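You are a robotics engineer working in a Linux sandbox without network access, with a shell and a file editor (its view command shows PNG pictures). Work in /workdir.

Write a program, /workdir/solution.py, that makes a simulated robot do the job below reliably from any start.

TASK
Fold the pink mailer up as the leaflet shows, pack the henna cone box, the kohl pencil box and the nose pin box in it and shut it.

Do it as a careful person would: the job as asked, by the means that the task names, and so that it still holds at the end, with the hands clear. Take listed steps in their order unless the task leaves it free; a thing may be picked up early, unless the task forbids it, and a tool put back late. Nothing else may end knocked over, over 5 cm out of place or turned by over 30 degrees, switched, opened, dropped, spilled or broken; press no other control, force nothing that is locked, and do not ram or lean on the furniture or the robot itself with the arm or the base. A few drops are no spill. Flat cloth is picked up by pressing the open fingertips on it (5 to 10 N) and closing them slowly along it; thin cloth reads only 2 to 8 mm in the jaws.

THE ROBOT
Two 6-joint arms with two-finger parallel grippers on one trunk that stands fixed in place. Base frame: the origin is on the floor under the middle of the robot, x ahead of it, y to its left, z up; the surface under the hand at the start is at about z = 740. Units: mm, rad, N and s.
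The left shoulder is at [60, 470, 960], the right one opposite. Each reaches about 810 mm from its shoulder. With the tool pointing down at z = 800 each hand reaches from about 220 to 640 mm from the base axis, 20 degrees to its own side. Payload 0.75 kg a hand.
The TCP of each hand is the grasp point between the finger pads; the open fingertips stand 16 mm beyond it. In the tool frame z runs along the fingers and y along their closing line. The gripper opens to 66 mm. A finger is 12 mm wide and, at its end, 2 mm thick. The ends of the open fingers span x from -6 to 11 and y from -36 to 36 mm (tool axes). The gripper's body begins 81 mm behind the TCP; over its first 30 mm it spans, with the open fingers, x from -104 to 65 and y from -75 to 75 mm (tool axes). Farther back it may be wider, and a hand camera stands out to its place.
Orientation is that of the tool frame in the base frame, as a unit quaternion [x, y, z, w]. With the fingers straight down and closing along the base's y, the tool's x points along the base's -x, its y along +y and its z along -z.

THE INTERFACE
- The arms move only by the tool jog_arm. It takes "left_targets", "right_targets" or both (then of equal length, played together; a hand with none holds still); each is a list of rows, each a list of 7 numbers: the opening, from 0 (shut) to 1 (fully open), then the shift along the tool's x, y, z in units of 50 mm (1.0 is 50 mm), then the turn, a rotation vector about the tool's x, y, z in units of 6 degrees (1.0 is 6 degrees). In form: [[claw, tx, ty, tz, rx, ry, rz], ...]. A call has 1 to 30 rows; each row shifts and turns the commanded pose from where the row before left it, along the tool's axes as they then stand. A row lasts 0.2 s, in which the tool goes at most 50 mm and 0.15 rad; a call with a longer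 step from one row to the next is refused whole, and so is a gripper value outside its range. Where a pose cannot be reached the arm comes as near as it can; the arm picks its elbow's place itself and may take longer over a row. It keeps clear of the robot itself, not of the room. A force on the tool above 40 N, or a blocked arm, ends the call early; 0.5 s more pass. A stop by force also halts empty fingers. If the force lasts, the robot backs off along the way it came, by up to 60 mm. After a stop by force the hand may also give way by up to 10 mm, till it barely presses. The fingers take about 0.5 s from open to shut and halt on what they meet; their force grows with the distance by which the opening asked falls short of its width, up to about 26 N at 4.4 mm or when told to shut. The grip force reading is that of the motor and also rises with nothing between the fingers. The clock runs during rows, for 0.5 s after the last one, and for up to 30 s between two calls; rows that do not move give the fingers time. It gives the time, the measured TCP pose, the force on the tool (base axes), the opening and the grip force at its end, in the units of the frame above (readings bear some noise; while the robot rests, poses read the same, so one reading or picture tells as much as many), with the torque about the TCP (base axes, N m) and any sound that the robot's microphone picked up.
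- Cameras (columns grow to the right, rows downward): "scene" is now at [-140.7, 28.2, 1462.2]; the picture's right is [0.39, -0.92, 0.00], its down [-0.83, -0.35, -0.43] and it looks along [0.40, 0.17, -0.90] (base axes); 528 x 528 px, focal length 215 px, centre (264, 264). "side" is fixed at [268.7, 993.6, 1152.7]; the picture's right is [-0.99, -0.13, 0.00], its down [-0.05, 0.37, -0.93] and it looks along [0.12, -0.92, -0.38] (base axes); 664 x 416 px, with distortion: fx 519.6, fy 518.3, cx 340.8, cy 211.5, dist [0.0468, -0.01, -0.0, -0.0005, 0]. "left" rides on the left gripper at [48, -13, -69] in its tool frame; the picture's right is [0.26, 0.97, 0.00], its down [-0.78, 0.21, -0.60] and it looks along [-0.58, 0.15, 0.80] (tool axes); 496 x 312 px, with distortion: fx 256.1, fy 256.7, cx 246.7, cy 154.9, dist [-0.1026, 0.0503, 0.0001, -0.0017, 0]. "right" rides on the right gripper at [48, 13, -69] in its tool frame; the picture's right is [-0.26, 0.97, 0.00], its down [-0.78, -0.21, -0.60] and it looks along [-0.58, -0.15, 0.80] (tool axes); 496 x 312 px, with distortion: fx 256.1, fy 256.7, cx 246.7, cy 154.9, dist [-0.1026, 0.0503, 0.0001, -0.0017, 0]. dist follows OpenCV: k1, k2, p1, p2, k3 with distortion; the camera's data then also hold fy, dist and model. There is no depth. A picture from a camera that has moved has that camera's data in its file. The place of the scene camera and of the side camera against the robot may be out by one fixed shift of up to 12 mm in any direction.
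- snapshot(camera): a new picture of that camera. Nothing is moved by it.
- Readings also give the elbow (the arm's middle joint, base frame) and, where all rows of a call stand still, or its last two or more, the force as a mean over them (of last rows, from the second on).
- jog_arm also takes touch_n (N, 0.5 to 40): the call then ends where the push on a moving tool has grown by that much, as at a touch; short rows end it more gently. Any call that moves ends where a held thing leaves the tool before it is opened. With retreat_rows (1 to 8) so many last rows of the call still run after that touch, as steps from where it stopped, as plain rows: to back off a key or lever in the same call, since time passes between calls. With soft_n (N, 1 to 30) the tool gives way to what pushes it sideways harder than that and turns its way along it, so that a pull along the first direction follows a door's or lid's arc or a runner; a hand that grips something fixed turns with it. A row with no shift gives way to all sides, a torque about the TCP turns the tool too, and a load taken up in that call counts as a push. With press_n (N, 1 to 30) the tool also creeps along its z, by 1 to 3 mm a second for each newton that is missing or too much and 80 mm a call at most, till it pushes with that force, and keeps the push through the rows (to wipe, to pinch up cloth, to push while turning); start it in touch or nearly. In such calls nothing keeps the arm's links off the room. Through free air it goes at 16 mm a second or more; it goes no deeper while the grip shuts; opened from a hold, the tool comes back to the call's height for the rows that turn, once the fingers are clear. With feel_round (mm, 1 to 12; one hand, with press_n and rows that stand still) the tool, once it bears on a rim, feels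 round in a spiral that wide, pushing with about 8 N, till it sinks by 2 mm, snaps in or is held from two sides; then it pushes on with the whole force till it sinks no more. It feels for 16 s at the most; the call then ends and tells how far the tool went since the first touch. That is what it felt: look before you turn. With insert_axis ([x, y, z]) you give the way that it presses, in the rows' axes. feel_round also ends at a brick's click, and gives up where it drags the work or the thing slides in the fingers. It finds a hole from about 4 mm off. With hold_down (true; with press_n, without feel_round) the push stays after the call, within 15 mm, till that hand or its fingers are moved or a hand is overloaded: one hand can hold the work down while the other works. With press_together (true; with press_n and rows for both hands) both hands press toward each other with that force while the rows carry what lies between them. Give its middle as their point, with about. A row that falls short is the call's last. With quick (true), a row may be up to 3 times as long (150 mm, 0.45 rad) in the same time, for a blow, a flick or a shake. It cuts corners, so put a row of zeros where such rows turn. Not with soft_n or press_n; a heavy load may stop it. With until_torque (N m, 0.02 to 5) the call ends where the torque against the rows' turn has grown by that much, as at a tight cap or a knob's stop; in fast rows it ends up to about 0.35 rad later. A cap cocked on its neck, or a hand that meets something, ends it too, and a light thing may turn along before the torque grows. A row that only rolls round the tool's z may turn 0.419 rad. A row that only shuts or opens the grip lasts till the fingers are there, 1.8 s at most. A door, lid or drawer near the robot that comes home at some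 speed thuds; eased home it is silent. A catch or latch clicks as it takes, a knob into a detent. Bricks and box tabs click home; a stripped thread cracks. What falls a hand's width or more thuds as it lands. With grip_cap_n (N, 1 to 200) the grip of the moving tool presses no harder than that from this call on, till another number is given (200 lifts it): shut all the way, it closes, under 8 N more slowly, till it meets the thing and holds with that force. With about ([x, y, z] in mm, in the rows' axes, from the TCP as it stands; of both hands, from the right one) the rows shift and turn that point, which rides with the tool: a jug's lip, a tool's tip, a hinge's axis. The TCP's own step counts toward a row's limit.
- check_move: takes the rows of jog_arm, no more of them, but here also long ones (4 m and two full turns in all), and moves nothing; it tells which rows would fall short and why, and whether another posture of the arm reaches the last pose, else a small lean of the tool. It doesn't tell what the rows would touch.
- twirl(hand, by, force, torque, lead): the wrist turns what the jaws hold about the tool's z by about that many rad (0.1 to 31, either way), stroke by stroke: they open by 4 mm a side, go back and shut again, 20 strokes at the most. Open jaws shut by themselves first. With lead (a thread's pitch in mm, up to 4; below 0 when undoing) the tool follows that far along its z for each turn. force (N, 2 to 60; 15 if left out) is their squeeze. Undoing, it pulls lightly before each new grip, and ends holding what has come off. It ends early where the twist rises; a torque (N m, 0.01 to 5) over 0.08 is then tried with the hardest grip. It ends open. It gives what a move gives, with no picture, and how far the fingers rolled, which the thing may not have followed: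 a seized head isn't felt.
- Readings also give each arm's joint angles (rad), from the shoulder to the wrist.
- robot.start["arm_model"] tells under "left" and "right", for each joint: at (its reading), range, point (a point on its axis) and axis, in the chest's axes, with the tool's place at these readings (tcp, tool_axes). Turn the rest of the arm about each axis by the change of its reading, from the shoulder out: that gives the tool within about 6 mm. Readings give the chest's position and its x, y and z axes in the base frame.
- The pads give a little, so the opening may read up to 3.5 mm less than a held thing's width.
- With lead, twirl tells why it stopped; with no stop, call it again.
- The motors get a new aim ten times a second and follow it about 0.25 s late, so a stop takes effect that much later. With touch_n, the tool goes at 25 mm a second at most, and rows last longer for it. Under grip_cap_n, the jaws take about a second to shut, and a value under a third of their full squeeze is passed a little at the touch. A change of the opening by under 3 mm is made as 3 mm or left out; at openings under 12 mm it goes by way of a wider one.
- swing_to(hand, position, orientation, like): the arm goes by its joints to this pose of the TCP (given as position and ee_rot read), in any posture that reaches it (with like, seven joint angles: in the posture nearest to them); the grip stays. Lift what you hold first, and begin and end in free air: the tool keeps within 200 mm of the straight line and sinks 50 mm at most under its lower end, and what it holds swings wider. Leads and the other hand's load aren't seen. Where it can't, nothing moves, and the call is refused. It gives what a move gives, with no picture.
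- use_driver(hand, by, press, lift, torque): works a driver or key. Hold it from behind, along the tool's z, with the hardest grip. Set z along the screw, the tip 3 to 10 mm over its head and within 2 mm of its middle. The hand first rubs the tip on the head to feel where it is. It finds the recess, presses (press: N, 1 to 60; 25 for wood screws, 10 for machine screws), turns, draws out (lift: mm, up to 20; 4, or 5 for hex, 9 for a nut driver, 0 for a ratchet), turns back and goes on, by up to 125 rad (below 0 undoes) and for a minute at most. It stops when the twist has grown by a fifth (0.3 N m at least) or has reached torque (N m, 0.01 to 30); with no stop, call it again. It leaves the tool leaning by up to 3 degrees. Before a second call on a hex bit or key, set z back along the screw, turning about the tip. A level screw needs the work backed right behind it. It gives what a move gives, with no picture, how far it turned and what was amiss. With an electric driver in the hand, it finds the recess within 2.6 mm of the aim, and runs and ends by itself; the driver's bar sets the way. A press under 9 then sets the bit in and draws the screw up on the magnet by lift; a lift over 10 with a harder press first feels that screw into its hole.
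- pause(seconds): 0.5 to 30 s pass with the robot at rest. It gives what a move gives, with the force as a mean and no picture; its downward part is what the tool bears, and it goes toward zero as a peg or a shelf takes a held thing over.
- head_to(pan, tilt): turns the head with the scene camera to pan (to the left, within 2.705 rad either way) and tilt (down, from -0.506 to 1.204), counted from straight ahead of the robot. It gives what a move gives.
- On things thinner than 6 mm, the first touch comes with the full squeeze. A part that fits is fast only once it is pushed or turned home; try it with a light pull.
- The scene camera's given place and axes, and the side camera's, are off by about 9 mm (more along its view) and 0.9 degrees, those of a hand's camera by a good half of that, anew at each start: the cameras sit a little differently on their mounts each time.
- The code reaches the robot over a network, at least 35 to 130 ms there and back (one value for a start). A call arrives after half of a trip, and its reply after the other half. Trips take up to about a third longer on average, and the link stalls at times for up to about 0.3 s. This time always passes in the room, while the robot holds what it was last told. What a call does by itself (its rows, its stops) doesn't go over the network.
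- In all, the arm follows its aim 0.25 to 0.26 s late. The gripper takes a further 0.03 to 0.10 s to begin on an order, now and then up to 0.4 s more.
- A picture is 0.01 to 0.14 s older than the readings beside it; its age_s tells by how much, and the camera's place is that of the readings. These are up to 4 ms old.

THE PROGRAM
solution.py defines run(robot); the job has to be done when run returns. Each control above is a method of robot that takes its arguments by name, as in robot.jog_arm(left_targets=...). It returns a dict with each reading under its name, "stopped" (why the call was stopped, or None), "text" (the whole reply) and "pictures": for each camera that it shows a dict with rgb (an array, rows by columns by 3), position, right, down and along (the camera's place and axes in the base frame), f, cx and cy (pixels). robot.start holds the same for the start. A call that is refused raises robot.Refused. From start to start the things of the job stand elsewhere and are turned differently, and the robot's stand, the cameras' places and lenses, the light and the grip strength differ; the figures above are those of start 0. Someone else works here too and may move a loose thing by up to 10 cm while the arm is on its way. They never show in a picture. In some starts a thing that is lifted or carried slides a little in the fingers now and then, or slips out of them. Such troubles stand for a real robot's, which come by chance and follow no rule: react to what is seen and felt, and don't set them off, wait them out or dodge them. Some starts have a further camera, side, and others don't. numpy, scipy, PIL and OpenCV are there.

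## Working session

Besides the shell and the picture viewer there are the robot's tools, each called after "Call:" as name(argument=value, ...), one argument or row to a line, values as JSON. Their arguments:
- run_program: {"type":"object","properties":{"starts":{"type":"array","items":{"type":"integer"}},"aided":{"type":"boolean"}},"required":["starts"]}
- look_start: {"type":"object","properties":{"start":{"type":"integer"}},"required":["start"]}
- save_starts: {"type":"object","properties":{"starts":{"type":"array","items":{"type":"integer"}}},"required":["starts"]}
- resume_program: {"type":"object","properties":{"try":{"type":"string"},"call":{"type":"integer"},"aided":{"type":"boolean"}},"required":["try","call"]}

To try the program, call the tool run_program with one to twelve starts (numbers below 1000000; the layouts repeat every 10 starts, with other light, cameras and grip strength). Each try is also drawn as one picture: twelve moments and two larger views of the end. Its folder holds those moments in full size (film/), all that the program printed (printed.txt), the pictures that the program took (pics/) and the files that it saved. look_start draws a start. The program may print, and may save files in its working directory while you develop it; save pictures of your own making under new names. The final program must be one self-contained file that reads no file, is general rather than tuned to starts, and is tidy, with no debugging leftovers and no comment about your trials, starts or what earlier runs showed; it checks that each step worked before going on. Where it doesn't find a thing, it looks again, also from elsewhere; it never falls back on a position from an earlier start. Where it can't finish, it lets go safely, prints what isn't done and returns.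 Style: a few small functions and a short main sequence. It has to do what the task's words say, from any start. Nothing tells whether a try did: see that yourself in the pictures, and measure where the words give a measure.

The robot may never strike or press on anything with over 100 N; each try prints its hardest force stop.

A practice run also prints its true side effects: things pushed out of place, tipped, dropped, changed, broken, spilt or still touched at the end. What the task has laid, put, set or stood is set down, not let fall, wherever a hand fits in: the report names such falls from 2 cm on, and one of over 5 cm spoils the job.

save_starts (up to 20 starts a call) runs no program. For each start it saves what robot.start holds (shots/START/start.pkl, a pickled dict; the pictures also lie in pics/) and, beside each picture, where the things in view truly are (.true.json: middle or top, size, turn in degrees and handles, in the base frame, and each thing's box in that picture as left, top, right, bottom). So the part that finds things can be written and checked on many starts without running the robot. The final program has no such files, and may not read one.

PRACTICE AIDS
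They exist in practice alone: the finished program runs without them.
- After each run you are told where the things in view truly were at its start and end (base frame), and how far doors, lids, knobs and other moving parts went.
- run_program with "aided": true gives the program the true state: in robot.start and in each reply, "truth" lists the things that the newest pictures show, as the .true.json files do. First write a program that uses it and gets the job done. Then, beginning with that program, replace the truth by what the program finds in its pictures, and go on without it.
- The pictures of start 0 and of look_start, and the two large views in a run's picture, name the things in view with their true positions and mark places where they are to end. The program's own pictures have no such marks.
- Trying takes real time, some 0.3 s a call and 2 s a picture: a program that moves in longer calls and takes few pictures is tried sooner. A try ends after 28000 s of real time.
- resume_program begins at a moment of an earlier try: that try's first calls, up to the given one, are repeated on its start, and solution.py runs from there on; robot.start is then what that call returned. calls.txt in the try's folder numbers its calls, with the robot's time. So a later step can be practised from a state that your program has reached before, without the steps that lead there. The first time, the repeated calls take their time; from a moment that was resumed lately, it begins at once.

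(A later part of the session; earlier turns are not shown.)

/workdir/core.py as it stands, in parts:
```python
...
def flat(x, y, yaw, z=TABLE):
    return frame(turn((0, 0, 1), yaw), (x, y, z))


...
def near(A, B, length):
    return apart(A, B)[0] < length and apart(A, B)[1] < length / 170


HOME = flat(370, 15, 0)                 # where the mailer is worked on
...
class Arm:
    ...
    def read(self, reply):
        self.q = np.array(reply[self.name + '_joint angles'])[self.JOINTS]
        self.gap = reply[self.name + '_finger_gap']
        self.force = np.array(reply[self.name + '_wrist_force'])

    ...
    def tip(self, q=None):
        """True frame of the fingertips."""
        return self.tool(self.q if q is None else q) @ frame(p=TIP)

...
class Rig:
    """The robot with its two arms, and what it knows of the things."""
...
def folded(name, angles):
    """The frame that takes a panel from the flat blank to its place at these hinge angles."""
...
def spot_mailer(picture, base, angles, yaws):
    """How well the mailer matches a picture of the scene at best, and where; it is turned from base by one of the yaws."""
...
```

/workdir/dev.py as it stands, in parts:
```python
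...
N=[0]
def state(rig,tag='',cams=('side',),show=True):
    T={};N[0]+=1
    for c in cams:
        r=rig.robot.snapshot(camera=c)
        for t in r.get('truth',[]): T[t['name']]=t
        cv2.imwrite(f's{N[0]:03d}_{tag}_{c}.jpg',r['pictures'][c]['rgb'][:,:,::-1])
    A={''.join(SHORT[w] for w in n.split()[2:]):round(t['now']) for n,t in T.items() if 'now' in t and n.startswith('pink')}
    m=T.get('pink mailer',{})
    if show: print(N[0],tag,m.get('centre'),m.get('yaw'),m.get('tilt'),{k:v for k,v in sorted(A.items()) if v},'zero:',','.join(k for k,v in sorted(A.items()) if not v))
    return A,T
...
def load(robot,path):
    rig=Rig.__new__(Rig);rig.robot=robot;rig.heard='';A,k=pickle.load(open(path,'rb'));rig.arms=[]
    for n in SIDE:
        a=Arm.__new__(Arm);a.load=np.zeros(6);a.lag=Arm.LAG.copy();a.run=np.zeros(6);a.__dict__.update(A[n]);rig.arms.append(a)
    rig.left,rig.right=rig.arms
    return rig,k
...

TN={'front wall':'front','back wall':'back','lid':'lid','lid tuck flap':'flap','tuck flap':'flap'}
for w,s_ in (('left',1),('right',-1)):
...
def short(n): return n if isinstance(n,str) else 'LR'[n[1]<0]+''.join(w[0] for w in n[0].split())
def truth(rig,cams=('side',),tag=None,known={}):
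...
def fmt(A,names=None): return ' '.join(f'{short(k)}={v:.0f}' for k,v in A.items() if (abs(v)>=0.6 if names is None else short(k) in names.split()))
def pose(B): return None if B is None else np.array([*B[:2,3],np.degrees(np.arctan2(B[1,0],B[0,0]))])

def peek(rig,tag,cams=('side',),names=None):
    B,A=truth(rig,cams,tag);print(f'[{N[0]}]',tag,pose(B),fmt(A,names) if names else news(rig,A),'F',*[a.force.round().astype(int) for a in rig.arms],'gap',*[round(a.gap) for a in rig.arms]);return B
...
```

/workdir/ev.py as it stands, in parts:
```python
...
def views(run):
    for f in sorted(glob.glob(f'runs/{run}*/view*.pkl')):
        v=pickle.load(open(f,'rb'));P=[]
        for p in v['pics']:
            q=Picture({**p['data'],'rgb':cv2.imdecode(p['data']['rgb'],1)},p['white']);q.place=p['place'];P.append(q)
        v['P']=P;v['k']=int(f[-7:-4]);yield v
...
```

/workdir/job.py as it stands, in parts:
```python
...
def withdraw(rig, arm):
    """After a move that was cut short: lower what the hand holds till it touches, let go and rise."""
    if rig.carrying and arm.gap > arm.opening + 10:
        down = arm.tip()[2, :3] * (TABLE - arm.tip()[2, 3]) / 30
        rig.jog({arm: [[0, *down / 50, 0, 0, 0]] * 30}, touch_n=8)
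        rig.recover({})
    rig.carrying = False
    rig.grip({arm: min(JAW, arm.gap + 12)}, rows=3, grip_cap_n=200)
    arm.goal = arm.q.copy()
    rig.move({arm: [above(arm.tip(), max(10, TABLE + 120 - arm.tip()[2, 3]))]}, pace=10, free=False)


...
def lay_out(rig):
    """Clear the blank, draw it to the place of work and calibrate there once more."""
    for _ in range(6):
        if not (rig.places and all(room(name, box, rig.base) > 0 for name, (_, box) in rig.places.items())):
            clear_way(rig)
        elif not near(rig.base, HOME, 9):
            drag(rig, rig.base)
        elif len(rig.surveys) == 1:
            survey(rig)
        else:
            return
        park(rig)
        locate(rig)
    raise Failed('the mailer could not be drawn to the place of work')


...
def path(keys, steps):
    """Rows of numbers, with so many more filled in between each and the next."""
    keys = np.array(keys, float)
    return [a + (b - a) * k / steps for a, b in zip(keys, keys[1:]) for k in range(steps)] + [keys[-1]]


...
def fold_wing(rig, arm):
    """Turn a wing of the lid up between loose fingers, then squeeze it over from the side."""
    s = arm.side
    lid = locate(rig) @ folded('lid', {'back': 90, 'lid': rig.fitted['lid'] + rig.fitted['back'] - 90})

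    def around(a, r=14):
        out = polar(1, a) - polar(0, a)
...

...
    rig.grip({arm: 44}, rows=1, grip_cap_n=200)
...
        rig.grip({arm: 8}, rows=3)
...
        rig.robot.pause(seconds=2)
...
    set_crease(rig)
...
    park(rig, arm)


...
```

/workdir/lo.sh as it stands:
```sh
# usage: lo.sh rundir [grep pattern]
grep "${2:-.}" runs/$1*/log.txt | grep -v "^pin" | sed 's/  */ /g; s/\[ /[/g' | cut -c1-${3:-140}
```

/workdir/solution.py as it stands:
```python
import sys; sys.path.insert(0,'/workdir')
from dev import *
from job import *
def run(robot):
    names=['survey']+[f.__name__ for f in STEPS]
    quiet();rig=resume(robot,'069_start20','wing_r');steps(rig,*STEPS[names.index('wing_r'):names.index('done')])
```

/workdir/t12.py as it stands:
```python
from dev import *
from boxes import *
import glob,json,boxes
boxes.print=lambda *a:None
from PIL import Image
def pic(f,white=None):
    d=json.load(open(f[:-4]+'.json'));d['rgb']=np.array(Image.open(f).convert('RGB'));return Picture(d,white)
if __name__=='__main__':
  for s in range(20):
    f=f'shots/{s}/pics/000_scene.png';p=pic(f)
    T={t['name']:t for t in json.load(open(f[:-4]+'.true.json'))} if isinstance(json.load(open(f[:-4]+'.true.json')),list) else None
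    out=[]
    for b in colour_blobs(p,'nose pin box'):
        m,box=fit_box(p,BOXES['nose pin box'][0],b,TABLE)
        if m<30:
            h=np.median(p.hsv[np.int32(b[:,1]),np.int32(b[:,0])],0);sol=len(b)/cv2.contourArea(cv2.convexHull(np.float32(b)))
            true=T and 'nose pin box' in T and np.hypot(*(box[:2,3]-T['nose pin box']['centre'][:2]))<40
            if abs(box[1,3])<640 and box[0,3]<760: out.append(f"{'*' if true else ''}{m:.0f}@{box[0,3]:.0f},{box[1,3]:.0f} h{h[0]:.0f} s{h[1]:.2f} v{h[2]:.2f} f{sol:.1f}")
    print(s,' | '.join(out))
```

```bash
        out = polar(1, a) - polar(0, a)
        return lid @ crease(176, 86.9 * s, 90 * s) @ hand(polar(r, a), -out - (0.6 * s, 0, 0), (-s, 0, 0))

    def across(y, z, tilt, gap):
        tip = by_finger(hand((0, y, z), lean(90 - tilt, 90), (-s, 0, 0)), (0, 0, 1), gap)
        return lid @ crease(186, 86.9 * s, 90 * s) @ tip, gap
    rig.grip({arm: 44}, rows=1, grip_cap_n=200)
    rig.swing({arm: above(around(0, 80), 70)})
    if rig.fitted['wing', s] < 30:
        rig.move({arm: [around(0, 80), around(0)]}, pace=15)
        rig.grip({arm: 8}, rows=3)
        rig.move({arm: [around(a) for a in range(15, 106, 15)]}, pace=8, free=False)
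        rig.robot.pause(seconds=2)
        rig.move({arm: [(around(a), 22) for a in (90, 70, 50)] + [around(50, 75)]}, pace=12, free=False)
    rig.move({arm: [(around(15, 90), 46), across(75, 25, 8, 46)]})
    for key in ((30, 25, 6, 46), (14, 33, 3, 48), (0, 37, 0, 48), (-16, 36, 0, 42), (-34, 33, 0, 35), (-56, 25, 0, 25)):
        rig.move({arm: [across(*key)]}, pace=6, free=False)
    set_crease(rig)
    rig.move({arm: [across(-56, 63.5, 0, JAW)]}, pace=6, free=False)
    rig.move({arm: [across(39, 63.5, 0, JAW), above(across(39, 63.5, 0, JAW)[0], 80)]}, pace=15)
    park(rig, arm)


def fold_wings(rig):
    for arm in rig.arms:
        hold_side(rig, rig.other(arm))
        rig.angles['lid'] = -46
        achieve(rig, fold_wing, arm, {('wing', arm.side): 89}, 12)
        let_go(rig, rig.other(arm))
        park(rig)


def behind_lid(rig, a):
    """The shut left hand behind the lid's edge, with the lid at the angle a."""
    p = carry(folded('lid', {'back': 90, 'lid': a}), (207.6, 62, np.interp(a, (0, 70), (-10, -4))))
    return rig.base @ posed(p, np.interp(a, (-20, 70), (78, 45)), 90)


def raise_lid(rig, arm):
    first = behind_lid(rig, -64)
    rig.grip({arm: 0}, rows=1)
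    rig.swing({arm: above(first, 60) @ frame(p=(0, 0, -70))})
    rig.move({arm: [first @ frame(p=(0, 0, -60)), first]}, pace=20)
    rig.move({arm: [behind_lid(rig, a) for a in (*range(-50, 1, 10), 5)]}, pace=10, free=False)
    rig.move({arm: [behind_lid(rig, -15), frame(p=(0, 60, 40)) @ behind_lid(rig, -15)]}, pace=15, free=False)


def crease_flap(rig, arm):
    """Bend the tuck flap between loose fingers, which reach over its free edge."""
    def around(lid, flap, skew=16, r=8):
        tip = hand((229.2 + r, -15, CARD / 2), turn((0, 0, 1), skew) @ (-1, 0, 0), (0, 1, 0))
        return rig.base @ folded('flap', {'back': 90, 'lid': lid, 'flap': flap}) @ tip
    keys = [around(*key) for key in path([(-8, 0, 35), (-12, 25, 22), (-20, 55, 16), (-32, 88, 16), (-45, 122, 16)], 2)]
    rig.grip({arm: 50}, rows=1)
    rig.swing({arm: keys[0] @ frame(p=(0, 0, -95))})
    rig.move({arm: keys[:1]}, pace=15)
    rig.grip({arm: 7}, rows=3)
    rig.push(arm, keys[1:], pace=8, stride=1)
    set_crease(rig)
    rig.move({arm: [around(-22, 102), around(0, 82), (around(0, 68), 28)]}, pace=10, free=False)
    rig.move({arm: [around(0, 68, r=68)]}, pace=12, free=False)
    rig.move({arm: [frame(p=(0, 130, 0)) @ around(0, 68, r=68)]})


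def lower_lid(rig, arm):
    """Crease the lid forwards, so that it rests half shut."""
    first = behind_lid(rig, -36)
    rig.grip({arm: 0}, rows=1)
    rig.swing({arm: first @ frame(p=(0, 0, -75))})
    rig.move({arm: [first]}, pace=20)
    rig.move({arm: [behind_lid(rig, a) for a in range(-30, 61, 10)]}, pace=10, free=False)
    rig.push(arm, [behind_lid(rig, a) for a in (66, 72)], pace=5, stride=1, settle=1)
    set_crease(rig)
    rig.move({arm: [behind_lid(rig, a) for a in range(60, 9, -10)]}, pace=15, free=False)
    rig.move({arm: [above(arm.tip(arm.goal), 25)]})


def tuck_flap(rig, arm):
    """With one finger on the lid, bend the flap under with the other, lead it behind the front wall and press the lid home."""
    def at(lid, flap=0):
        angles = {'back': 90, 'lid': lid, 'flap': flap}
        rear = carry(folded('lid', angles), (196.2, -25, -0.5))
        front = carry(folded('flap', angles), (262.2, -25, 0)) if flap else rear - (61, 0, 12)
        tip = hand((rear + front) / 2, np.cross((0, 1, 0), rear - front), (0, 1, 0)) @ frame(turn((0, -1, 0), 22))
        return rig.base @ tip @ frame(p=(0, 0, -1)), np.linalg.norm(rear - front)
    keys = [at(*key) for key in path([(37, 62), (42, 80), (45, 96), (46, 110), (54, 111), (62, 111), (71, 108)], 2)]
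    rig.grip({arm: keys[0][1]}, rows=1)
    rig.swing({arm: above(keys[0][0], 55)})
    rig.move({arm: keys[:1]}, pace=10)
    for k in range(1, len(keys), 2): rig.push(arm, keys[k:k + 2], pace=4, stride=1); rig.peek(f'flap{k}', names='lid flap')  # dbg
    keys = keys[:1]  # dbg
    rig.push(arm, keys[1:] + [at(a) for a in (72, 80, 86, 90, 92)], pace=4, stride=1)
    rig.bear(arm, (0, 0, -18))
    set_crease(rig)
    rig.move({arm: [at(80)]}, pace=5, free=False)
    rig.move({arm: [above(at(80)[0], 70)]})
    park(rig, arm)


def shut(rig):
    left, right = rig.arms
    pin(rig, right, posed((0, -94, 69), 71, -90), 28, 50)
    achieve(rig, raise_lid, left, {'lid': -16})
    rig.angles['lid'] = -12
    achieve(rig, crease_flap, left, {'flap': 66}, 25)
    achieve(rig, lower_lid, left, {'lid': 38})
    rig.mark('lid')  # dbg
    achieve(rig, tuck_flap, left, {'lid': 89, 'flap': 90}, 8)
    unpin(rig, right)
    park(rig)
    rig.robot.pause(seconds=3)
    if not stands(rig, {'lid': 89}, 8):
        raise Failed('the lid does not stay shut')


# ---------------------------------------------------------------- the job

STAGES = {'finding the mailer': get_ready,
          'laying it out': lay_out,
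          'folding the front wall and the ears': fold_front_and_ears,
          'folding the back and side walls': fold_walls,
          'folding the wings': fold_wings,
          'packing the boxes': pack,
          'shutting the lid': shut}


def run(robot):
    rig = Rig(robot)
    for k, stage in enumerate(STAGES.values()):
        try:
            stage(rig)
        except (Failed, robot.Refused) as trouble:
            print(f"Stopped: {trouble}. Not done: {', '.join(list(STAGES)[k:])}.")
            for arm in rig.arms:
                with contextlib.suppress(Failed, robot.Refused):
                    withdraw(rig, arm)
            return
    print('The mailer is folded, packed and shut.')
EOF
python3 - <<'EOF'
s=open('/workdir/core.py').read()
s=s.replace("import itertools\nimport re\n","import contextlib\nimport itertools\nimport re\nimport traceback  # dbg\n")
s=s.replace('''    def jog(self, rows, **options):''','''    def other(self, arm):
        return self.left if arm is self.right else self.right

    def jog(self, rows, **options):''')
open('/workdir/core.py','w').write(s)
EOF
cd /workdir && python3 -c "import job"; grep -n "click" runs/069_start20/calls.txt | head -5; grep -n "def raise_back" -A8 job_070.py | head -3
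```

```text
414:def raise_back(rig):
415-    L, R = rig.arms
416-    pin(rig, L, rig.locate() @ middle_pin(), retreat=120)
```

```bash
cd /workdir && python3 - <<'EOF'
s=open('job.py').read()
s=s.replace("    arm.goal = arm.q.copy()\n","")
s=s.replace("folded('lid', {'back': 90, 'lid': rig.fitted['lid'] + rig.fitted['back'] - 90})","folded('lid', rig.fitted)")
s=s.replace('''once more."""
    for _ in range(6):''','''once more."""
    for _ in range(9):''')
s=s.replace('''            stage(rig)
''','''            stage(rig)
            rig.mark(stage.__name__)  # dbg
''')
s=s.replace('''            for arm in rig.arms:
                with contextlib.suppress(Failed, robot.Refused):''','''            print(traceback.format_exc()[-900:]); rig.peek('failed')  # dbg
            for arm in rig.arms:
                with contextlib.suppress(Failed, robot.Refused):''')
open('job.py','w').write(s)
s=open('dev.py').read()
a=s.index('def state(');b=s.index("TN={'front wall'")
s=s[:a]+s[b:]
a=s.index('def peek(')
s=s[:a]+'''def cam(rig): return 'side' if 'side' in rig.robot.start['pictures'] else 'scene'
def peek(rig,tag,names=None):
    B,A=truth(rig,(cam(rig),),tag.replace(' ','_'));print(f'[{N[0]}]',tag,pose(B),fmt(A,names) if names else news(rig,A),'F',*[a.force.round().astype(int) for a in rig.arms],'gap',*[round(a.gap) for a in rig.arms]);return B
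Rig.peek=peek
LAST={}
def news(rig,A):
    out={k:v for k,v in A.items() if abs(v-LAST.get(k,0))>=2};LAST.update(out);return ' '.join(f'{short(k)}={v:.0f}' for k,v in out.items())
K=[0];SEEN={};ERR=[]
def seen(rig,name,reply,picture):
    for t in reply.get('truth',[]): SEEN[t['name']]=t
Rig.seen=seen
def box(rig,name,T):
    t=SEEN.get(name)
    print('box',name[:5],pose(T),*(('err',pose(T)[:2]-t['centre'][:2],round((pose(T)[2]-t['yaw']+90)%180-90),'tilt',t['tilt']) if t else ()))
Rig.box=box
def where(): return '.'.join(f.name for f in traceback.extract_stack() if f.filename.endswith('job.py') and f.name not in ('run','achieve'))
def record(rig,B,A):
    K[0]+=1
    pickle.dump(dict(tag=where(),B=B,A=A,fit=(rig.base,rig.fitted),prior=dict(rig.angles),pics=[dict(data={**p.data,'rgb':cv2.imencode('.png',p.data['rgb'])[1]},place=p.place,white=p.white) for p in rig.pictures],
        arms=[dict(tip=a.tip(),gap=a.gap,force=a.force,q=a.q) for a in rig.arms]),open(f'view{K[0]:03d}.pkl','wb'))
import builtins
real=builtins.print
def watch():
    import core,boxes,job,dev
    def to_file(*a):
        real(*a,file=open('log.txt','a'))
        if str(a[0]).startswith(('Stopped','The mailer')): real(*a)
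    for m in (core,boxes,job,dev): m.print=to_file
    def locate(rig):
        SEEN.clear();before=rig.base;B=core.locate(rig);T,A=truth(rig,(),known=SEEN);SEEN.clear();record(rig,T,A)
        if T is not None:
            ERR.append(pose(B)-pose(T));d=ERR[-1]-np.median(ERR[-9:],0)
            if np.abs(d).max()>2.5: print('LOC',K[0],where(),d)
        elif not near(before,B,8): print('JUMP',K[0],where(),pose(before),pose(B))
        return B
    def measure(rig,h):
        a=core.measure(rig,h);t=rig.A.get(h);print('meas',K[0],short(h),round(a),t);return a
    job.locate,job.measure=locate,measure
def mark(rig,tag):
    rig.peek('== '+tag);print('   at',pose(rig.base),'err',np.median(ERR[-9:],0) if ERR else '','t',round(rig.reply['clock']))
Rig.mark=mark
'''
open('dev.py','w').write(s)
open('devsol.py','w').write('''import sys; sys.path.insert(0,'/workdir')
import dev, job
def run(robot):
    dev.watch(); job.run(robot)
''')
EOF
cp devsol.py solution.py; cat > t14.py <<'EOF'
from ev import *
import core
class R: pass
rng=np.random.default_rng(1)
for run in sys.argv[1:]:
    A={};out=[]
    for v in views(run):
        A.update(v['A']);T=v['B'];r=R();r.arms=[1,2];P=iter(v['P']);r.look=lambda a:next(P)
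        r.angles={h:(0 if abs(a)<2.5 else 90 if abs(a-90)<2.5 else a+rng.normal()*5) for h,a in A.items()}
        ang=rng.uniform(0,7);r.base=T@flat(80*np.cos(ang),80*np.sin(ang),rng.normal()*8,0);t=time.time()
        e=pose(core.locate(r))-pose(T)
        if np.abs(e).max()>2.5: out.append(f"{v['k']}{v['tag'].split('.')[-1][:7]} {e}")
    print(run,v['k'],' | '.join(out),time.time()-t)
EOF
python3 t14.py 069_start20 069_start21 070; cat > t15.py <<'EOF'
from t12 import *
for s in range(20):
    f=f'shots/{s}/pics/000_scene.png';p=pic(f);T=json.load(open(f[:-4]+'.true.json'));T={t['name']:t for t in T['things']}['pink mailer']
    m,B=spot_mailer(p,HOME,{},range(-180,180,3));print(s,round(float(m),2),pose(B)-[*T['centre'][:2],T['yaw']+90],end=' | ')
EOF
python3 t15.py
```

```text
069_start20 45 33bend_li [ 99.1   6.9 -47.8] | 38close_s [13.4 21.9 -8.2] | 39press_t [37.8 -0.6 -0.3] | 45pack_bo [ 3.  -0.4 -0.1] 0.43454480171203613
069_start21 38  0.4792799949645996
070 5 1pack_bo [63.2 -1.6 -0.8] | 3pack_bo [76.2 -0.5  0.7] | 5pack_bo [88.8  0.9 -0.7] 0.43545055389404297
0 0.98 [ 2. 24. -1.] | 1 0.8 [-2. -4.  0.] | 2 0.82 [23.  9.  1.] | 3 0.93 [0. 0. 1.] | 4 0.88 [-6. 14. -0.] | 5 0.86 [ 7.  2. -0.] | 6 0.94 [-2. -2.  1.] | 7 0.75 [-11.  -2.   1.] | 8 0.87 [14. -5. -1.] | 9 0.84 [ 3. 11. -1.] | 10 0.93 [ 2. -4. -1.] | 11 0.85 [14. 20.  0.] | 12 0.84 [-9.  5.  1.] | 13 0.96 [28.  4.  1.] | 14 0.87 [-2. -6. -0.] | 15 0.88 [ 7. 10. -0.] | 16 0.95 [10. -6.  1.] | 17 0.8 [-3. 10.  1.] | 18 0.93 [10.  7. -1.] | 19 0.82 [-5. -1. -1.] | 
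```

Call:
run_program(
  starts=[22,23,24,25],
  aided=true,
)

```text
start 22: the program ran to its end; ended at 217 s after 176 calls; force stops 0; side effects: none; picture: runs/071_start22/film.png
truly, at the start (base frame, mm): pink mailer middle [353.0, 43.0, 741.0], turned -121.0 degrees; henna cone box middle [608.0, 468.0, 749.0], turned -180.0 degrees; pink mailer inside top [356.0, 41.0, 743.0], turned -121.0 degrees; kohl pencil box middle [442.0, -181.0, 751.0], turned 23.0 degrees; nose pin box middle [610.0, -107.0, 751.0], turned -59.0 degrees; pink mailer left front ear middle [339.0, 190.0, 741.0], turned to -0.0 degrees (shut 90.0, open 0.0); pink mailer left outer wall middle [419.0, 155.0, 741.0], turned to -0.0 degrees (shut 90.0, open 0.0); pink mailer left wall top middle [437.0, 185.0, 741.0], turned to 0.0 degrees (shut 90.0, open 0.0); pink mailer left inner wall middle [454.0, 214.0, 741.0], turned to 0.0 degrees (shut 90.0, open 0.0); pink mailer left back ear middle [488.0, 102.0, 741.0], turned to 0.0 degrees (shut 90.0, open 0.0); pink mailer front wall middle [277.0, 87.0, 741.0], turned to 0.0 degrees (shut 90.0, open 0.0); pink mailer right outer wall middle [287.0, -69.0, 741.0], turned to -0.0 degrees (shut 90.0, open 0.0); pink mailer right wall top middle [269.0, -99.0, 741.0], turned to -0.0 degrees (shut 90.0, open 0.0); pink mailer right inner wall middle [251.0, -129.0, 741.0], turned to -0.0 degrees (shut 90.0, open 0.0); pink mailer back wall middle [429.0, -2.0, 741.0], turned to -0.0 degrees (shut 90.0, open 0.0); pink mailer right back ear middle [366.0, -105.0, 741.0], turned to -0.0 degrees (shut 90.0, open 0.0)
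truly, at the end (base frame, mm): pink mailer middle [353.0, 40.0, 742.0], turned -121.0 degrees; henna cone box middle [608.0, 468.0, 749.0], turned -180.0 degrees; pink mailer inside top [356.0, 38.0, 743.0], turned -121.0 degrees; kohl pencil box middle [325.0, -341.0, 748.0], turned 90.0 degrees; nose pin box middle [611.0, -110.0, 751.0], turned -58.0 degrees; pink mailer tuck flap middle [574.0, -91.0, 742.0], turned to 0.0 degrees (shut 90.0, open 0.0); pink mailer lid middle [503.0, -49.0, 742.0], turned to 0.0 degrees (shut 90.0, open 0.0); pink mailer left lid wing middle [559.0, 46.0, 742.0], turned to 0.0 degrees (shut 90.0, open 0.0); pink mailer right lid wing middle [447.0, -144.0, 742.0], turned to 0.0 degrees (shut 90.0, open 0.0); pink mailer back wall middle [429.0, -5.0, 742.0], turned to -0.0 degrees (shut 90.0, open 0.0); glass bangle pack middle [850.0, -160.0, 782.0], turned -70.0 degrees; pink mailer left front ear middle [339.0, 187.0, 742.0], turned to 0.0 degrees (shut 90.0, open 0.0); pierced copper dome middle [543.0, -350.0, 769.0], turned 90.0 degrees; pink mailer left back ear middle [488.0, 99.0, 742.0], turned to 0.0 degrees (shut 90.0, open 0.0); pink mailer right back ear middle [366.0, -108.0, 742.0], turned to 0.0 degrees (shut 90.0, open 0.0); pink mailer left inner wall middle [454.0, 211.0, 742.0], turned to -0.0 degrees (shut 90.0, open 0.0)
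truly, parts that move: pink mailer left front ear turns from 90 (shut) to 0 (open) degrees: -0 at the start, -0 to -0 on the way, 0 at the end; pink mailer left outer wall turns from 90 (shut) to 0 (open) degrees: -0 at the start, -0 to -0 on the way, 0 at the end; pink mailer left wall top turns from 90 (shut) to 0 (open) degrees: 0 at the start, 0 to 0 on the way, -0 at the end; pink mailer left inner wall turns from 90 (shut) to 0 (open) degrees: 0 at the start, 0 to 0 on the way, -0 at the end; pink mailer left back ear turns from 90 (shut) to 0 (open) degrees: 0 at the start, 0 to 0 on the way, 0 at the end; pink mailer front wall turns from 90 (shut) to 0 (open) degrees: 0 at the start, 0 to 0 on the way, 0 at the end; pink mailer right outer wall turns from 90 (shut) to 0 (open) degrees: -0 at the start, -0 to -0 on the way, 0 at the end; pink mailer right wall top turns from 90 (shut) to 0 (open) degrees: -0 at the start, -0 to -0 on the way, -0 at the end
Stopped: the nose pin box is in the way. Not done: laying it out, folding the front wall and the ears, folding the back and side walls, folding the wings, packing the boxes, shutting the lid.

start 23: the program ran to its end; ended at 431 s after 270 calls; force stops 0; side effects: none; picture: runs/071_start23/film.png
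truly, at the start (base frame, mm): pink mailer middle [340.0, -124.0, 741.0], turned -73.0 degrees; henna cone box middle [592.0, 347.0, 749.0], turned 103.0 degrees; pink mailer inside top [344.0, -123.0, 743.0], turned -73.0 degrees; kohl pencil box middle [602.0, -350.0, 748.0], turned -88.0 degrees; nose pin box middle [503.0, -296.0, 749.0], turned 0.0 degrees; pink mailer right inner wall middle [400.0, -314.0, 741.0], turned to 0.0 degrees (shut 90.0, open 0.0); scrap tray middle [423.0, -470.0, 751.0], turned -90.0 degrees; pink mailer right wall top middle [389.0, -281.0, 741.0], turned to 0.0 degrees (shut 90.0, open 0.0); pierced copper dome middle [543.0, -500.0, 769.0], turned 90.0 degrees; pink mailer right outer wall middle [379.0, -248.0, 741.0], turned to -0.0 degrees (shut 90.0, open 0.0); pink mailer right back ear middle [459.0, -212.0, 741.0], turned to 0.0 degrees (shut 90.0, open 0.0); pink mailer left back ear middle [386.0, 16.0, 741.0], turned to 0.0 degrees (shut 90.0, open 0.0); pink mailer left outer wall middle [301.0, 0.0, 741.0], turned to -0.0 degrees (shut 90.0, open 0.0); pink mailer left wall top middle [290.0, 33.0, 741.0], turned to 0.0 degrees (shut 90.0, open 0.0); pink mailer left inner wall middle [280.0, 66.0, 741.0], turned to 0.0 degrees (shut 90.0, open 0.0); pink mailer left lid wing middle [473.0, 34.0, 741.0], turned to 0.0 degrees (shut 90.0, open 0.0)
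truly, at the end (base frame, mm): pink mailer middle [354.0, 1.0, 742.0], turned -90.0 degrees; henna cone box middle [592.0, 347.0, 749.0], turned 103.0 degrees; pink mailer inside top [358.0, 1.0, 743.0], turned -90.0 degrees; kohl pencil box middle [602.0, -350.0, 748.0], turned -88.0 degrees; nose pin box middle [325.0, -414.0, 749.0], turned -4.0 degrees; pink mailer back wall middle [443.0, 1.0, 742.0], turned to -0.0 degrees (shut 90.0, open 0.0); pink mailer front wall middle [267.0, 1.0, 742.0], turned to 0.0 degrees (shut 90.0, open 0.0); pink mailer right back ear middle [441.0, -119.0, 742.0], turned to 0.0 degrees (shut 90.0, open 0.0); pink mailer left front ear middle [268.0, 121.0, 742.0], turned to 0.0 degrees (shut 90.0, open 0.0); pink mailer lid middle [529.0, 1.0, 742.0], turned to 0.0 degrees (shut 90.0, open 0.0); pink mailer right outer wall middle [354.0, -129.0, 742.0], turned to 0.0 degrees (shut 90.0, open 0.0); pink mailer right lid wing middle [529.0, -110.0, 742.0], turned to 0.0 degrees (shut 90.0, open 0.0); pink mailer left outer wall middle [355.0, 131.0, 742.0], turned to 0.1 degrees (shut 90.0, open 0.0); pink mailer right wall top middle [354.0, -164.0, 742.0], turned to 0.0 degrees (shut 90.0, open 0.0); pink mailer right front ear middle [268.0, -119.0, 742.0], turned to 0.0 degrees (shut 90.0, open 0.0); pink mailer left back ear middle [441.0, 121.0, 742.0], turned to 0.0 degrees (shut 90.0, open 0.0)
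truly, parts that move: pink mailer right inner wall turns from 90 (shut) to 0 (open) degrees: 0 at the start, 0 to 0 on the way, -0 at the end; pink mailer right wall top turns from 90 (shut) to 0 (open) degrees: 0 at the start, 0 to 0 on the way, 0 at the end; pink mailer right outer wall turns from 90 (shut) to 0 (open) degrees: -0 at the start, -0 to -0 on the way, 0 at the end; pink mailer right back ear turns from 90 (shut) to 0 (open) degrees: 0 at the start, 0 to 0 on the way, 0 at the end; pink mailer left back ear turns from 90 (shut) to 0 (open) degrees: 0 at the start, 0 to 0 on the way, 0 at the end; pink mailer left outer wall turns from 90 (shut) to 0 (open) degrees: -0 at the start, -0 to 0.1 on the way, 0.1 at the end; pink mailer left wall top turns from 90 (shut) to 0 (open) degrees: 0 at the start, 0 to 0.2 on the way, 0.2 at the end; pink mailer left inner wall turns from 90 (shut) to 0 (open) degrees: 0 at the start, 0 to 0 on the way, -0 at the end
Stopped: a panel could not be lifted. Not done: folding the front wall and the ears, folding the back and side walls, folding the wings, packing the boxes, shutting the lid.

start 24: the program ran to its end; ended at 1583 s after 1026 calls; force stops 1, the hardest at 43 N; side effects: eid box right dust is still touched; picture: runs/071_start24/film.png
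truly, at the start (base frame, mm): pink mailer middle [342.0, 54.0, 741.0], turned -75.0 degrees; henna cone box middle [564.0, 334.0, 749.0], turned -67.0 degrees; pink mailer inside top [345.0, 55.0, 743.0], turned -75.0 degrees; kohl pencil box middle [605.0, -302.0, 748.0], turned -153.0 degrees; nose pin box middle [474.0, -277.0, 749.0], turned -56.0 degrees; pink mailer right inner wall middle [392.0, -138.0, 741.0], turned to 0.0 degrees (shut 90.0, open 0.0); pink mailer right wall top middle [383.0, -105.0, 741.0], turned to 0.0 degrees (shut 90.0, open 0.0); pink mailer right outer wall middle [374.0, -72.0, 741.0], turned to -0.0 degrees (shut 90.0, open 0.0); pink mailer right front ear middle [288.0, -84.0, 741.0], turned to -0.0 degrees (shut 90.0, open 0.0); pink mailer right back ear middle [456.0, -40.0, 741.0], turned to 0.0 degrees (shut 90.0, open 0.0); pink mailer right lid wing middle [539.0, -8.0, 741.0], turned to 0.0 degrees (shut 90.0, open 0.0); pink mailer left front ear middle [227.0, 149.0, 741.0], turned to -0.0 degrees (shut 90.0, open 0.0); pink mailer front wall middle [257.0, 32.0, 741.0], turned to 0.0 degrees (shut 90.0, open 0.0); pink mailer left outer wall middle [309.0, 180.0, 741.0], turned to -0.0 degrees (shut 90.0, open 0.0); pink mailer left wall top middle [300.0, 214.0, 741.0], turned to 0.0 degrees (shut 90.0, open 0.0); pink mailer back wall middle [427.0, 76.0, 741.0], turned to -0.0 degrees (shut 90.0, open 0.0)
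truly, at the end (base frame, mm): pink mailer middle [324.0, -17.0, 742.0], turned -60.0 degrees; henna cone box middle [341.0, -8.0, 768.0], turned 113.0 degrees; pink mailer inside top [328.0, -15.0, 743.0], turned -60.0 degrees; kohl pencil box middle [329.0, -12.0, 751.0], turned 117.0 degrees; nose pin box middle [307.0, -16.0, 767.0], turned -67.0 degrees; pink mailer right wall top middle [372.0, -99.0, 804.0], turned to 94.9 degrees (shut 90.0, open 0.0); pink mailer right lid wing middle [419.0, -63.0, 865.0], turned to 89.9 degrees (shut 90.0, open 0.0); pink mailer right inner wall middle [371.0, -96.0, 773.0], turned to 84.6 degrees (shut 90.0, open 0.0); pink mailer right outer wall middle [374.0, -102.0, 773.0], turned to 89.6 degrees (shut 90.0, open 0.0); pink mailer right front ear middle [345.0, -116.0, 772.0], turned to 89.5 degrees (shut 90.0, open 0.0); pink mailer lid middle [393.0, 23.0, 855.0], turned to -22.9 degrees (shut 90.0, open 0.0); pink mailer front wall middle [275.0, -46.0, 773.0], turned to 89.3 degrees (shut 90.0, open 0.0); pink mailer tuck flap middle [393.0, 23.0, 923.0], turned to 73.1 degrees (shut 90.0, open 0.0); pink mailer back wall middle [373.0, 11.0, 773.0], turned to 89.2 degrees (shut 90.0, open 0.0); pink mailer left lid wing middle [330.0, 87.0, 864.0], turned to 89.9 degrees (shut 90.0, open 0.0); pink mailer left wall top middle [276.0, 65.0, 805.0], turned to 77.7 degrees (shut 90.0, open 0.0)
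truly, parts that move: pink mailer right inner wall turns from 90 (shut) to 0 (open) degrees: 0 at the start, 0 to 139.7 on the way, 84.6 at the end; pink mailer right wall top turns from 90 (shut) to 0 (open) degrees: 0 at the start, -1.5 to 95 on the way, 94.9 at the end; pink mailer right outer wall turns from 90 (shut) to 0 (open) degrees: -0 at the start, -0 to 90.5 on the way, 89.6 at the end; pink mailer right front ear turns from 90 (shut) to 0 (open) degrees: -0 at the start, -16.9 to 146.2 on the way, 89.5 at the end; pink mailer right back ear turns from 90 (shut) to 0 (open) degrees: 0 at the start, 0 to 156.4 on the way, 89.5 at the end; pink mailer right lid wing turns from 90 (shut) to 0 (open) degrees: 0 at the start, 0 to 157.1 on the way, 89.9 at the end; pink mailer left front ear turns from 90 (shut) to 0 (open) degrees: -0 at the start, -16.9 to 145.5 on the way, 89.5 at the end; pink mailer front wall turns from 90 (shut) to 0 (open) degrees: 0 at the start, 0 to 142.6 on the way, 89.3 at the end
Stopped: the left hand could not tuck flap. Not done: shutting the lid.

start 25: the program ran to its end; ended at 180 s after 131 calls; force stops 0; side effects: none; picture: runs/071_start25/film.png
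truly, at the start (base frame, mm): pink mailer middle [317.0, 130.0, 741.0], turned -60.0 degrees; henna cone box middle [349.0, 485.0, 749.0], turned 52.0 degrees; pink mailer inside top [321.0, 132.0, 743.0], turned -60.0 degrees; kohl pencil box middle [323.0, -151.0, 748.0], turned 146.0 degrees; nose pin box middle [515.0, -154.0, 749.0], turned -10.0 degrees; pink mailer right front ear middle [302.0, -18.0, 741.0], turned to -0.0 degrees (shut 90.0, open 0.0); pink mailer left lid wing middle [414.0, 312.0, 741.0], turned to 0.0 degrees (shut 90.0, open 0.0); pink mailer right outer wall middle [382.0, 17.0, 741.0], turned to -0.0 degrees (shut 90.0, open 0.0); pink mailer right wall top middle [399.0, -13.0, 741.0], turned to 0.0 degrees (shut 90.0, open 0.0); pink mailer right inner wall middle [416.0, -43.0, 741.0], turned to 0.0 degrees (shut 90.0, open 0.0); pink mailer front wall middle [241.0, 86.0, 741.0], turned to 0.0 degrees (shut 90.0, open 0.0); pink mailer left back ear middle [333.0, 277.0, 741.0], turned to 0.0 degrees (shut 90.0, open 0.0); pink mailer lid middle [468.0, 216.0, 741.0], turned to -0.0 degrees (shut 90.0, open 0.0); pink mailer tuck flap middle [540.0, 258.0, 741.0], turned to -0.0 degrees (shut 90.0, open 0.0); pink mailer right back ear middle [452.0, 69.0, 741.0], turned to 0.0 degrees (shut 90.0, open 0.0); pink mailer back wall middle [394.0, 174.0, 741.0], turned to -0.0 degrees (shut 90.0, open 0.0)
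truly, at the end (base frame, mm): pink mailer middle [318.0, 130.0, 742.0], turned -60.0 degrees; henna cone box middle [349.0, 485.0, 749.0], turned 52.0 degrees; pink mailer inside top [322.0, 132.0, 743.0], turned -60.0 degrees; kohl pencil box middle [267.0, -328.0, 748.0], turned -90.0 degrees; nose pin box middle [522.0, -269.0, 749.0], turned -5.0 degrees; pink mailer right outer wall middle [384.0, 18.0, 742.0], turned to -0.0 degrees (shut 90.0, open 0.0); pink mailer right wall top middle [402.0, -12.0, 742.0], turned to 0.0 degrees (shut 90.0, open 0.0); pink mailer left back ear middle [333.0, 277.0, 742.0], turned to 0.0 degrees (shut 90.0, open 0.0); pink mailer right back ear middle [454.0, 70.0, 742.0], turned to 0.0 degrees (shut 90.0, open 0.0); pink mailer right inner wall middle [419.0, -42.0, 742.0], turned to -0.0 degrees (shut 90.0, open 0.0); pink mailer left outer wall middle [253.0, 242.0, 742.0], turned to 0.0 degrees (shut 90.0, open 0.0); pink mailer left lid wing middle [414.0, 313.0, 742.0], turned to 0.0 degrees (shut 90.0, open 0.0); pink mailer left wall top middle [235.0, 272.0, 742.0], turned to -0.0 degrees (shut 90.0, open 0.0); pink mailer right front ear middle [304.0, -17.0, 742.0], turned to 0.0 degrees (shut 90.0, open 0.0); pink mailer left inner wall middle [218.0, 302.0, 742.0], turned to -0.0 degrees (shut 90.0, open 0.0); pink mailer back wall middle [394.0, 174.0, 742.0], turned to -0.0 degrees (shut 90.0, open 0.0)
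truly, parts that move: pink mailer right front ear turns from 90 (shut) to 0 (open) degrees: -0 at the start, -0 to -0 on the way, 0 at the end; pink mailer left lid wing turns from 90 (shut) to 0 (open) degrees: 0 at the start, 0 to 0 on the way, 0 at the end; pink mailer right outer wall turns from 90 (shut) to 0 (open) degrees: -0 at the start, -0 to -0 on the way, -0 at the end; pink mailer right wall top turns from 90 (shut) to 0 (open) degrees: 0 at the start, 0 to 0 on the way, 0 at the end; pink mailer right inner wall turns from 90 (shut) to 0 (open) degrees: 0 at the start, 0 to 0 on the way, -0 at the end; pink mailer front wall turns from 90 (shut) to 0 (open) degrees: 0 at the start, 0 to 0 on the way, -0 at the end; pink mailer left back ear turns from 90 (shut) to 0 (open) degrees: 0 at the start, 0 to 0 on the way, 0 at the end; pink mailer lid turns from 90 (shut) to 0 (open) degrees: -0 at the start, -0 to -0 on the way, -0 at the end
Stopped: the right hand cannot reach [403.  35. 730.]. Not done: laying it out, folding the front wall and the ears, folding the back and side walls, folding the wings, packing the boxes, shutting the lid.
```

```bash
cd /workdir; for s in 22 23 25; do echo "--- $s"; sh lo.sh 071_start$s . 200 | grep -v "^ File\|^ \^\|^Stopped" | head -42; done
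```

```text
--- 22
calibrate [-2.3 -0.1 -0. 6.4 9.6 3.6 -0.2 -0.1 -1.1 -0.4 -0.2 0.1 -2.1 -0.6 1.9 6. 6.7 -15.4 0.2 0.1 -0.4 -0.2 -0.6 -0.2 -19.3 -13.2 2.2] [224, 150, 124, 104, 72, 136, 224, 165, 164, 71, 53, 159] 0.86
[1] == get_ready [352.8 42.9 -30.6] F [3 -3 0] [4 4 -1] gap 66 66
 at [344.6 43.4 -30.8] err t 56
spot kohl pencil box 5.4@[437.4 -183.8]
spot kohl pencil box
spot kohl pencil box 1.9@[435.8 -177.8]
spot kohl pencil box 0.9@[434.8 -180.8]
box kohl [434.8 -180.8 22.8] err [-7.2 0.2] 0 tilt 3
spot kohl pencil box 1.3@[438. -182.6]
grip 27.6 [0. 0. -1.]
spot kohl pencil box 2.5@[316.9 -340.5]
box kohl [316.9 -340.5 89.9] err [-8.1 0.5] 0 tilt 0
spot henna cone box
spot henna cone box
spot henna cone box
spot henna cone box 8.9@[607.3 471.1]
spot henna cone box 1.3@[603.4 459.2]
spot henna cone box
spot henna cone box 3.1@[603.2 466.1]
box henna [603.2 466.1 -178.6] err [-4.8 -1.9] 1 tilt 0
spot nose pin box 4.5@[604.4 -110.8]
spot nose pin box 4.6@[604.1 -111.7]
spot nose pin box 1.8@[606.7 -109.5]
spot nose pin box 1.1@[603. -109.5]
box nose [603. -109.5 120.4] err [-8. 0.5] -2 tilt 4
spot nose pin box 3.9@[613.9 -103.5]
spot nose pin box 1.0@[603.3 -108.4]
box nose [603.3 -108.4 120.5] err [-7.7 1.6] -1 tilt 4
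spot nose pin box 3.8@[615.6 -103. ]
spot nose pin box 1.0@[603.8 -109.3]
box nose [603.8 -109.3 120.3] err [-7.2 0.7] -2 tilt 4
spot nose pin box 3.8@[615.2 -102.3]
spot nose pin box 1.1@[603.7 -109.2]
box nose [603.7 -109.2 120.4] err [-7.3 0.8] -2 tilt 4
spot nose pin box 3.8@[614.4 -102.5]
spot nose pin box 1.0@[603.7 -109.1]
box nose [603.7 -109.1 120.3] err [-7.3 0.9] -2 tilt 4
spot nose pin box 3.6@[615.9 -101. ]
spot nose pin box 1.0@[603.8 -109.4]
box nose [603.8 -109.4 120.1] err [-7.2 0.6] -2 tilt 4
spot nose pin box 3.8@[614.2 -102.1]
Traceback (most recent call last):
--- 23
calibrate [-2.9 -1.5 1.3 8.5 -4.7 -11.3 -0.7 0.1 0.4 0.1 0.2 0.1 0.3 0.5 -0.7 -0.4 -6. 9.4 -0.3 -0.1 -0.3 -0.2 -0.2 0.2 2.1 -1. -0.2] [258, 173, 216, 99, 147, 192, 178, 173, 152, 93, 114, 129] 0.58266
[1] == get_ready [339.9 -123.9 17.3] F [3 -1 2] [2 1 -1] gap 66 66
 at [346.3 -124.3 17.8] err t 56
spot kohl pencil box 18.5@[615.1 -331.3]
spot kohl pencil box
spot kohl pencil box 2.2@[620.5 -349.6]
spot kohl pencil box 2.0@[610.9 -349.5]
box kohl [610.9 -349.5 92.3] err [8.9 0.5] 0 tilt 0
spot henna cone box 4.5@[595.2 356.4]
spot henna cone box 2.6@[597.2 349.6]
spot henna cone box
spot henna cone box 3.6@[594.5 343.1]
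box henna [594.5 343.1 102.8] err [2.5 -3.9] 0 tilt 0
spot nose pin box 6.6@[505. -294.5]
spot nose pin box 2.9@[508.5 -295.1]
spot nose pin box 3.2@[509. -293.5]
spot nose pin box 2.7@[508.6 -293.8]
box nose [508.6 -293.8 4.1] err [5.6 2.2] 4 tilt 0
spot nose pin box 2.4@[509.8 -293.9]
grip 44.6 [0. 0. -1.]
spot nose pin box 2.6@[331.1 -412.2]
box nose [331.1 -412.2 -0.5] err [6.1 1.8] 3 tilt 0
calibrate [-2.6 -1.3 1. 8.2 -4.8 -11.1 -0.2 0.2 -0.2 0.2 0.1 -0.1 0.3 -0.7 0.2 -0.3 -5.8 9.8 -1.2 0.1 -0.2 0.3 0.7 -0.1 1.6 -1.3 -0.3 -2.2 -3.7 0.4] [270, 161, 182, 128, 134, 171, 252, 165, 179, 127, 
[2] == lay_out [364.6 13.3 0.2] F [4 -3 0] [-3 -2 0] gap 66 66
 at [369.8 12.2 0.4] err [5.9 -0.7 0.3] t 236
lift 1 32 29 8 1 0.7
lift 1 32 27 15 0 0.0
lift 1 31 28 0 0.0
lift 1 33 25 13 0 0.0
lift 1 32 29 18 0 0.0
lift 1 28 23 14 0 0.0
lift 1 27 25 25 0 0.0
Traceback (most recent call last):
core.Failed: a panel could not be lifted
--- 25
calibrate [-3.4 -0.9 0.9 6. 2.7 -3.1 -0.8 0.4 -0.3 0.5 -0.3 -0.2 0.1 -0.1 -0. 2.3 -4.6 -4.8 -0.5 0. -0.2 0.1 0.3 -0.2 -14.5 -11.2 0.5] [201, 189, 232, 55, 134, 197, 247, 158, 124, 72, 95, 159] 0.56295
[1] == get_ready [317.1 129.7 29.9] F [-1 0 -3] [4 3 1] gap 66 66
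 at [317. 131.1 30.5] err t 58
spot kohl pencil box 3.9@[328.6 -151.8]
spot kohl pencil box 14.8@[346.3 -179.7]
spot kohl pencil box 2.1@[323.1 -148.7]
spot kohl pencil box 2.0@[327. -148.1]
box kohl [327. -148.1 -34.3] err [4. 2.9] 0 tilt 0
spot kohl pencil box 1.1@[323.2 -149.2]
grip 27.1 [0. 0. -1.]
spot kohl pencil box 2.0@[272.4 -325. ]
box kohl [272.4 -325. 91. ] err [5.4 3. ] 1 tilt 0
spot henna cone box 6.9@[346.1 489.4]
spot henna cone box
spot henna cone box 14.5@[332.6 501.8]
spot henna cone box 3.5@[344.8 486.8]
box henna [344.8 486.8 54.4] err [-4.2 1.8] 2 tilt 0
spot nose pin box 3.0@[517.2 -150.6]
spot nose pin box 2.1@[516.6 -150.1]
spot nose pin box 1.4@[517.6 -150.5]
spot nose pin box 2.5@[516.6 -148.8]
box nose [516.6 -148.8 -4.6] err [1.6 5.2] 5 tilt 0
spot nose pin box 2.5@[516.5 -149.2]
grip 45.1 [0. 0. -1.]
spot nose pin box 2.8@[523.6 -263.6]
box nose [523.6 -263.6 -179.2] err [1.6 5.4] 6 tilt 0
Traceback (most recent call last):
core.Failed: the right hand cannot reach [403. 35. 730.]
[2] failed [318.3 130.1 30.4] F [2 -2 -4] [-6 -8 2] gap 66 66
```

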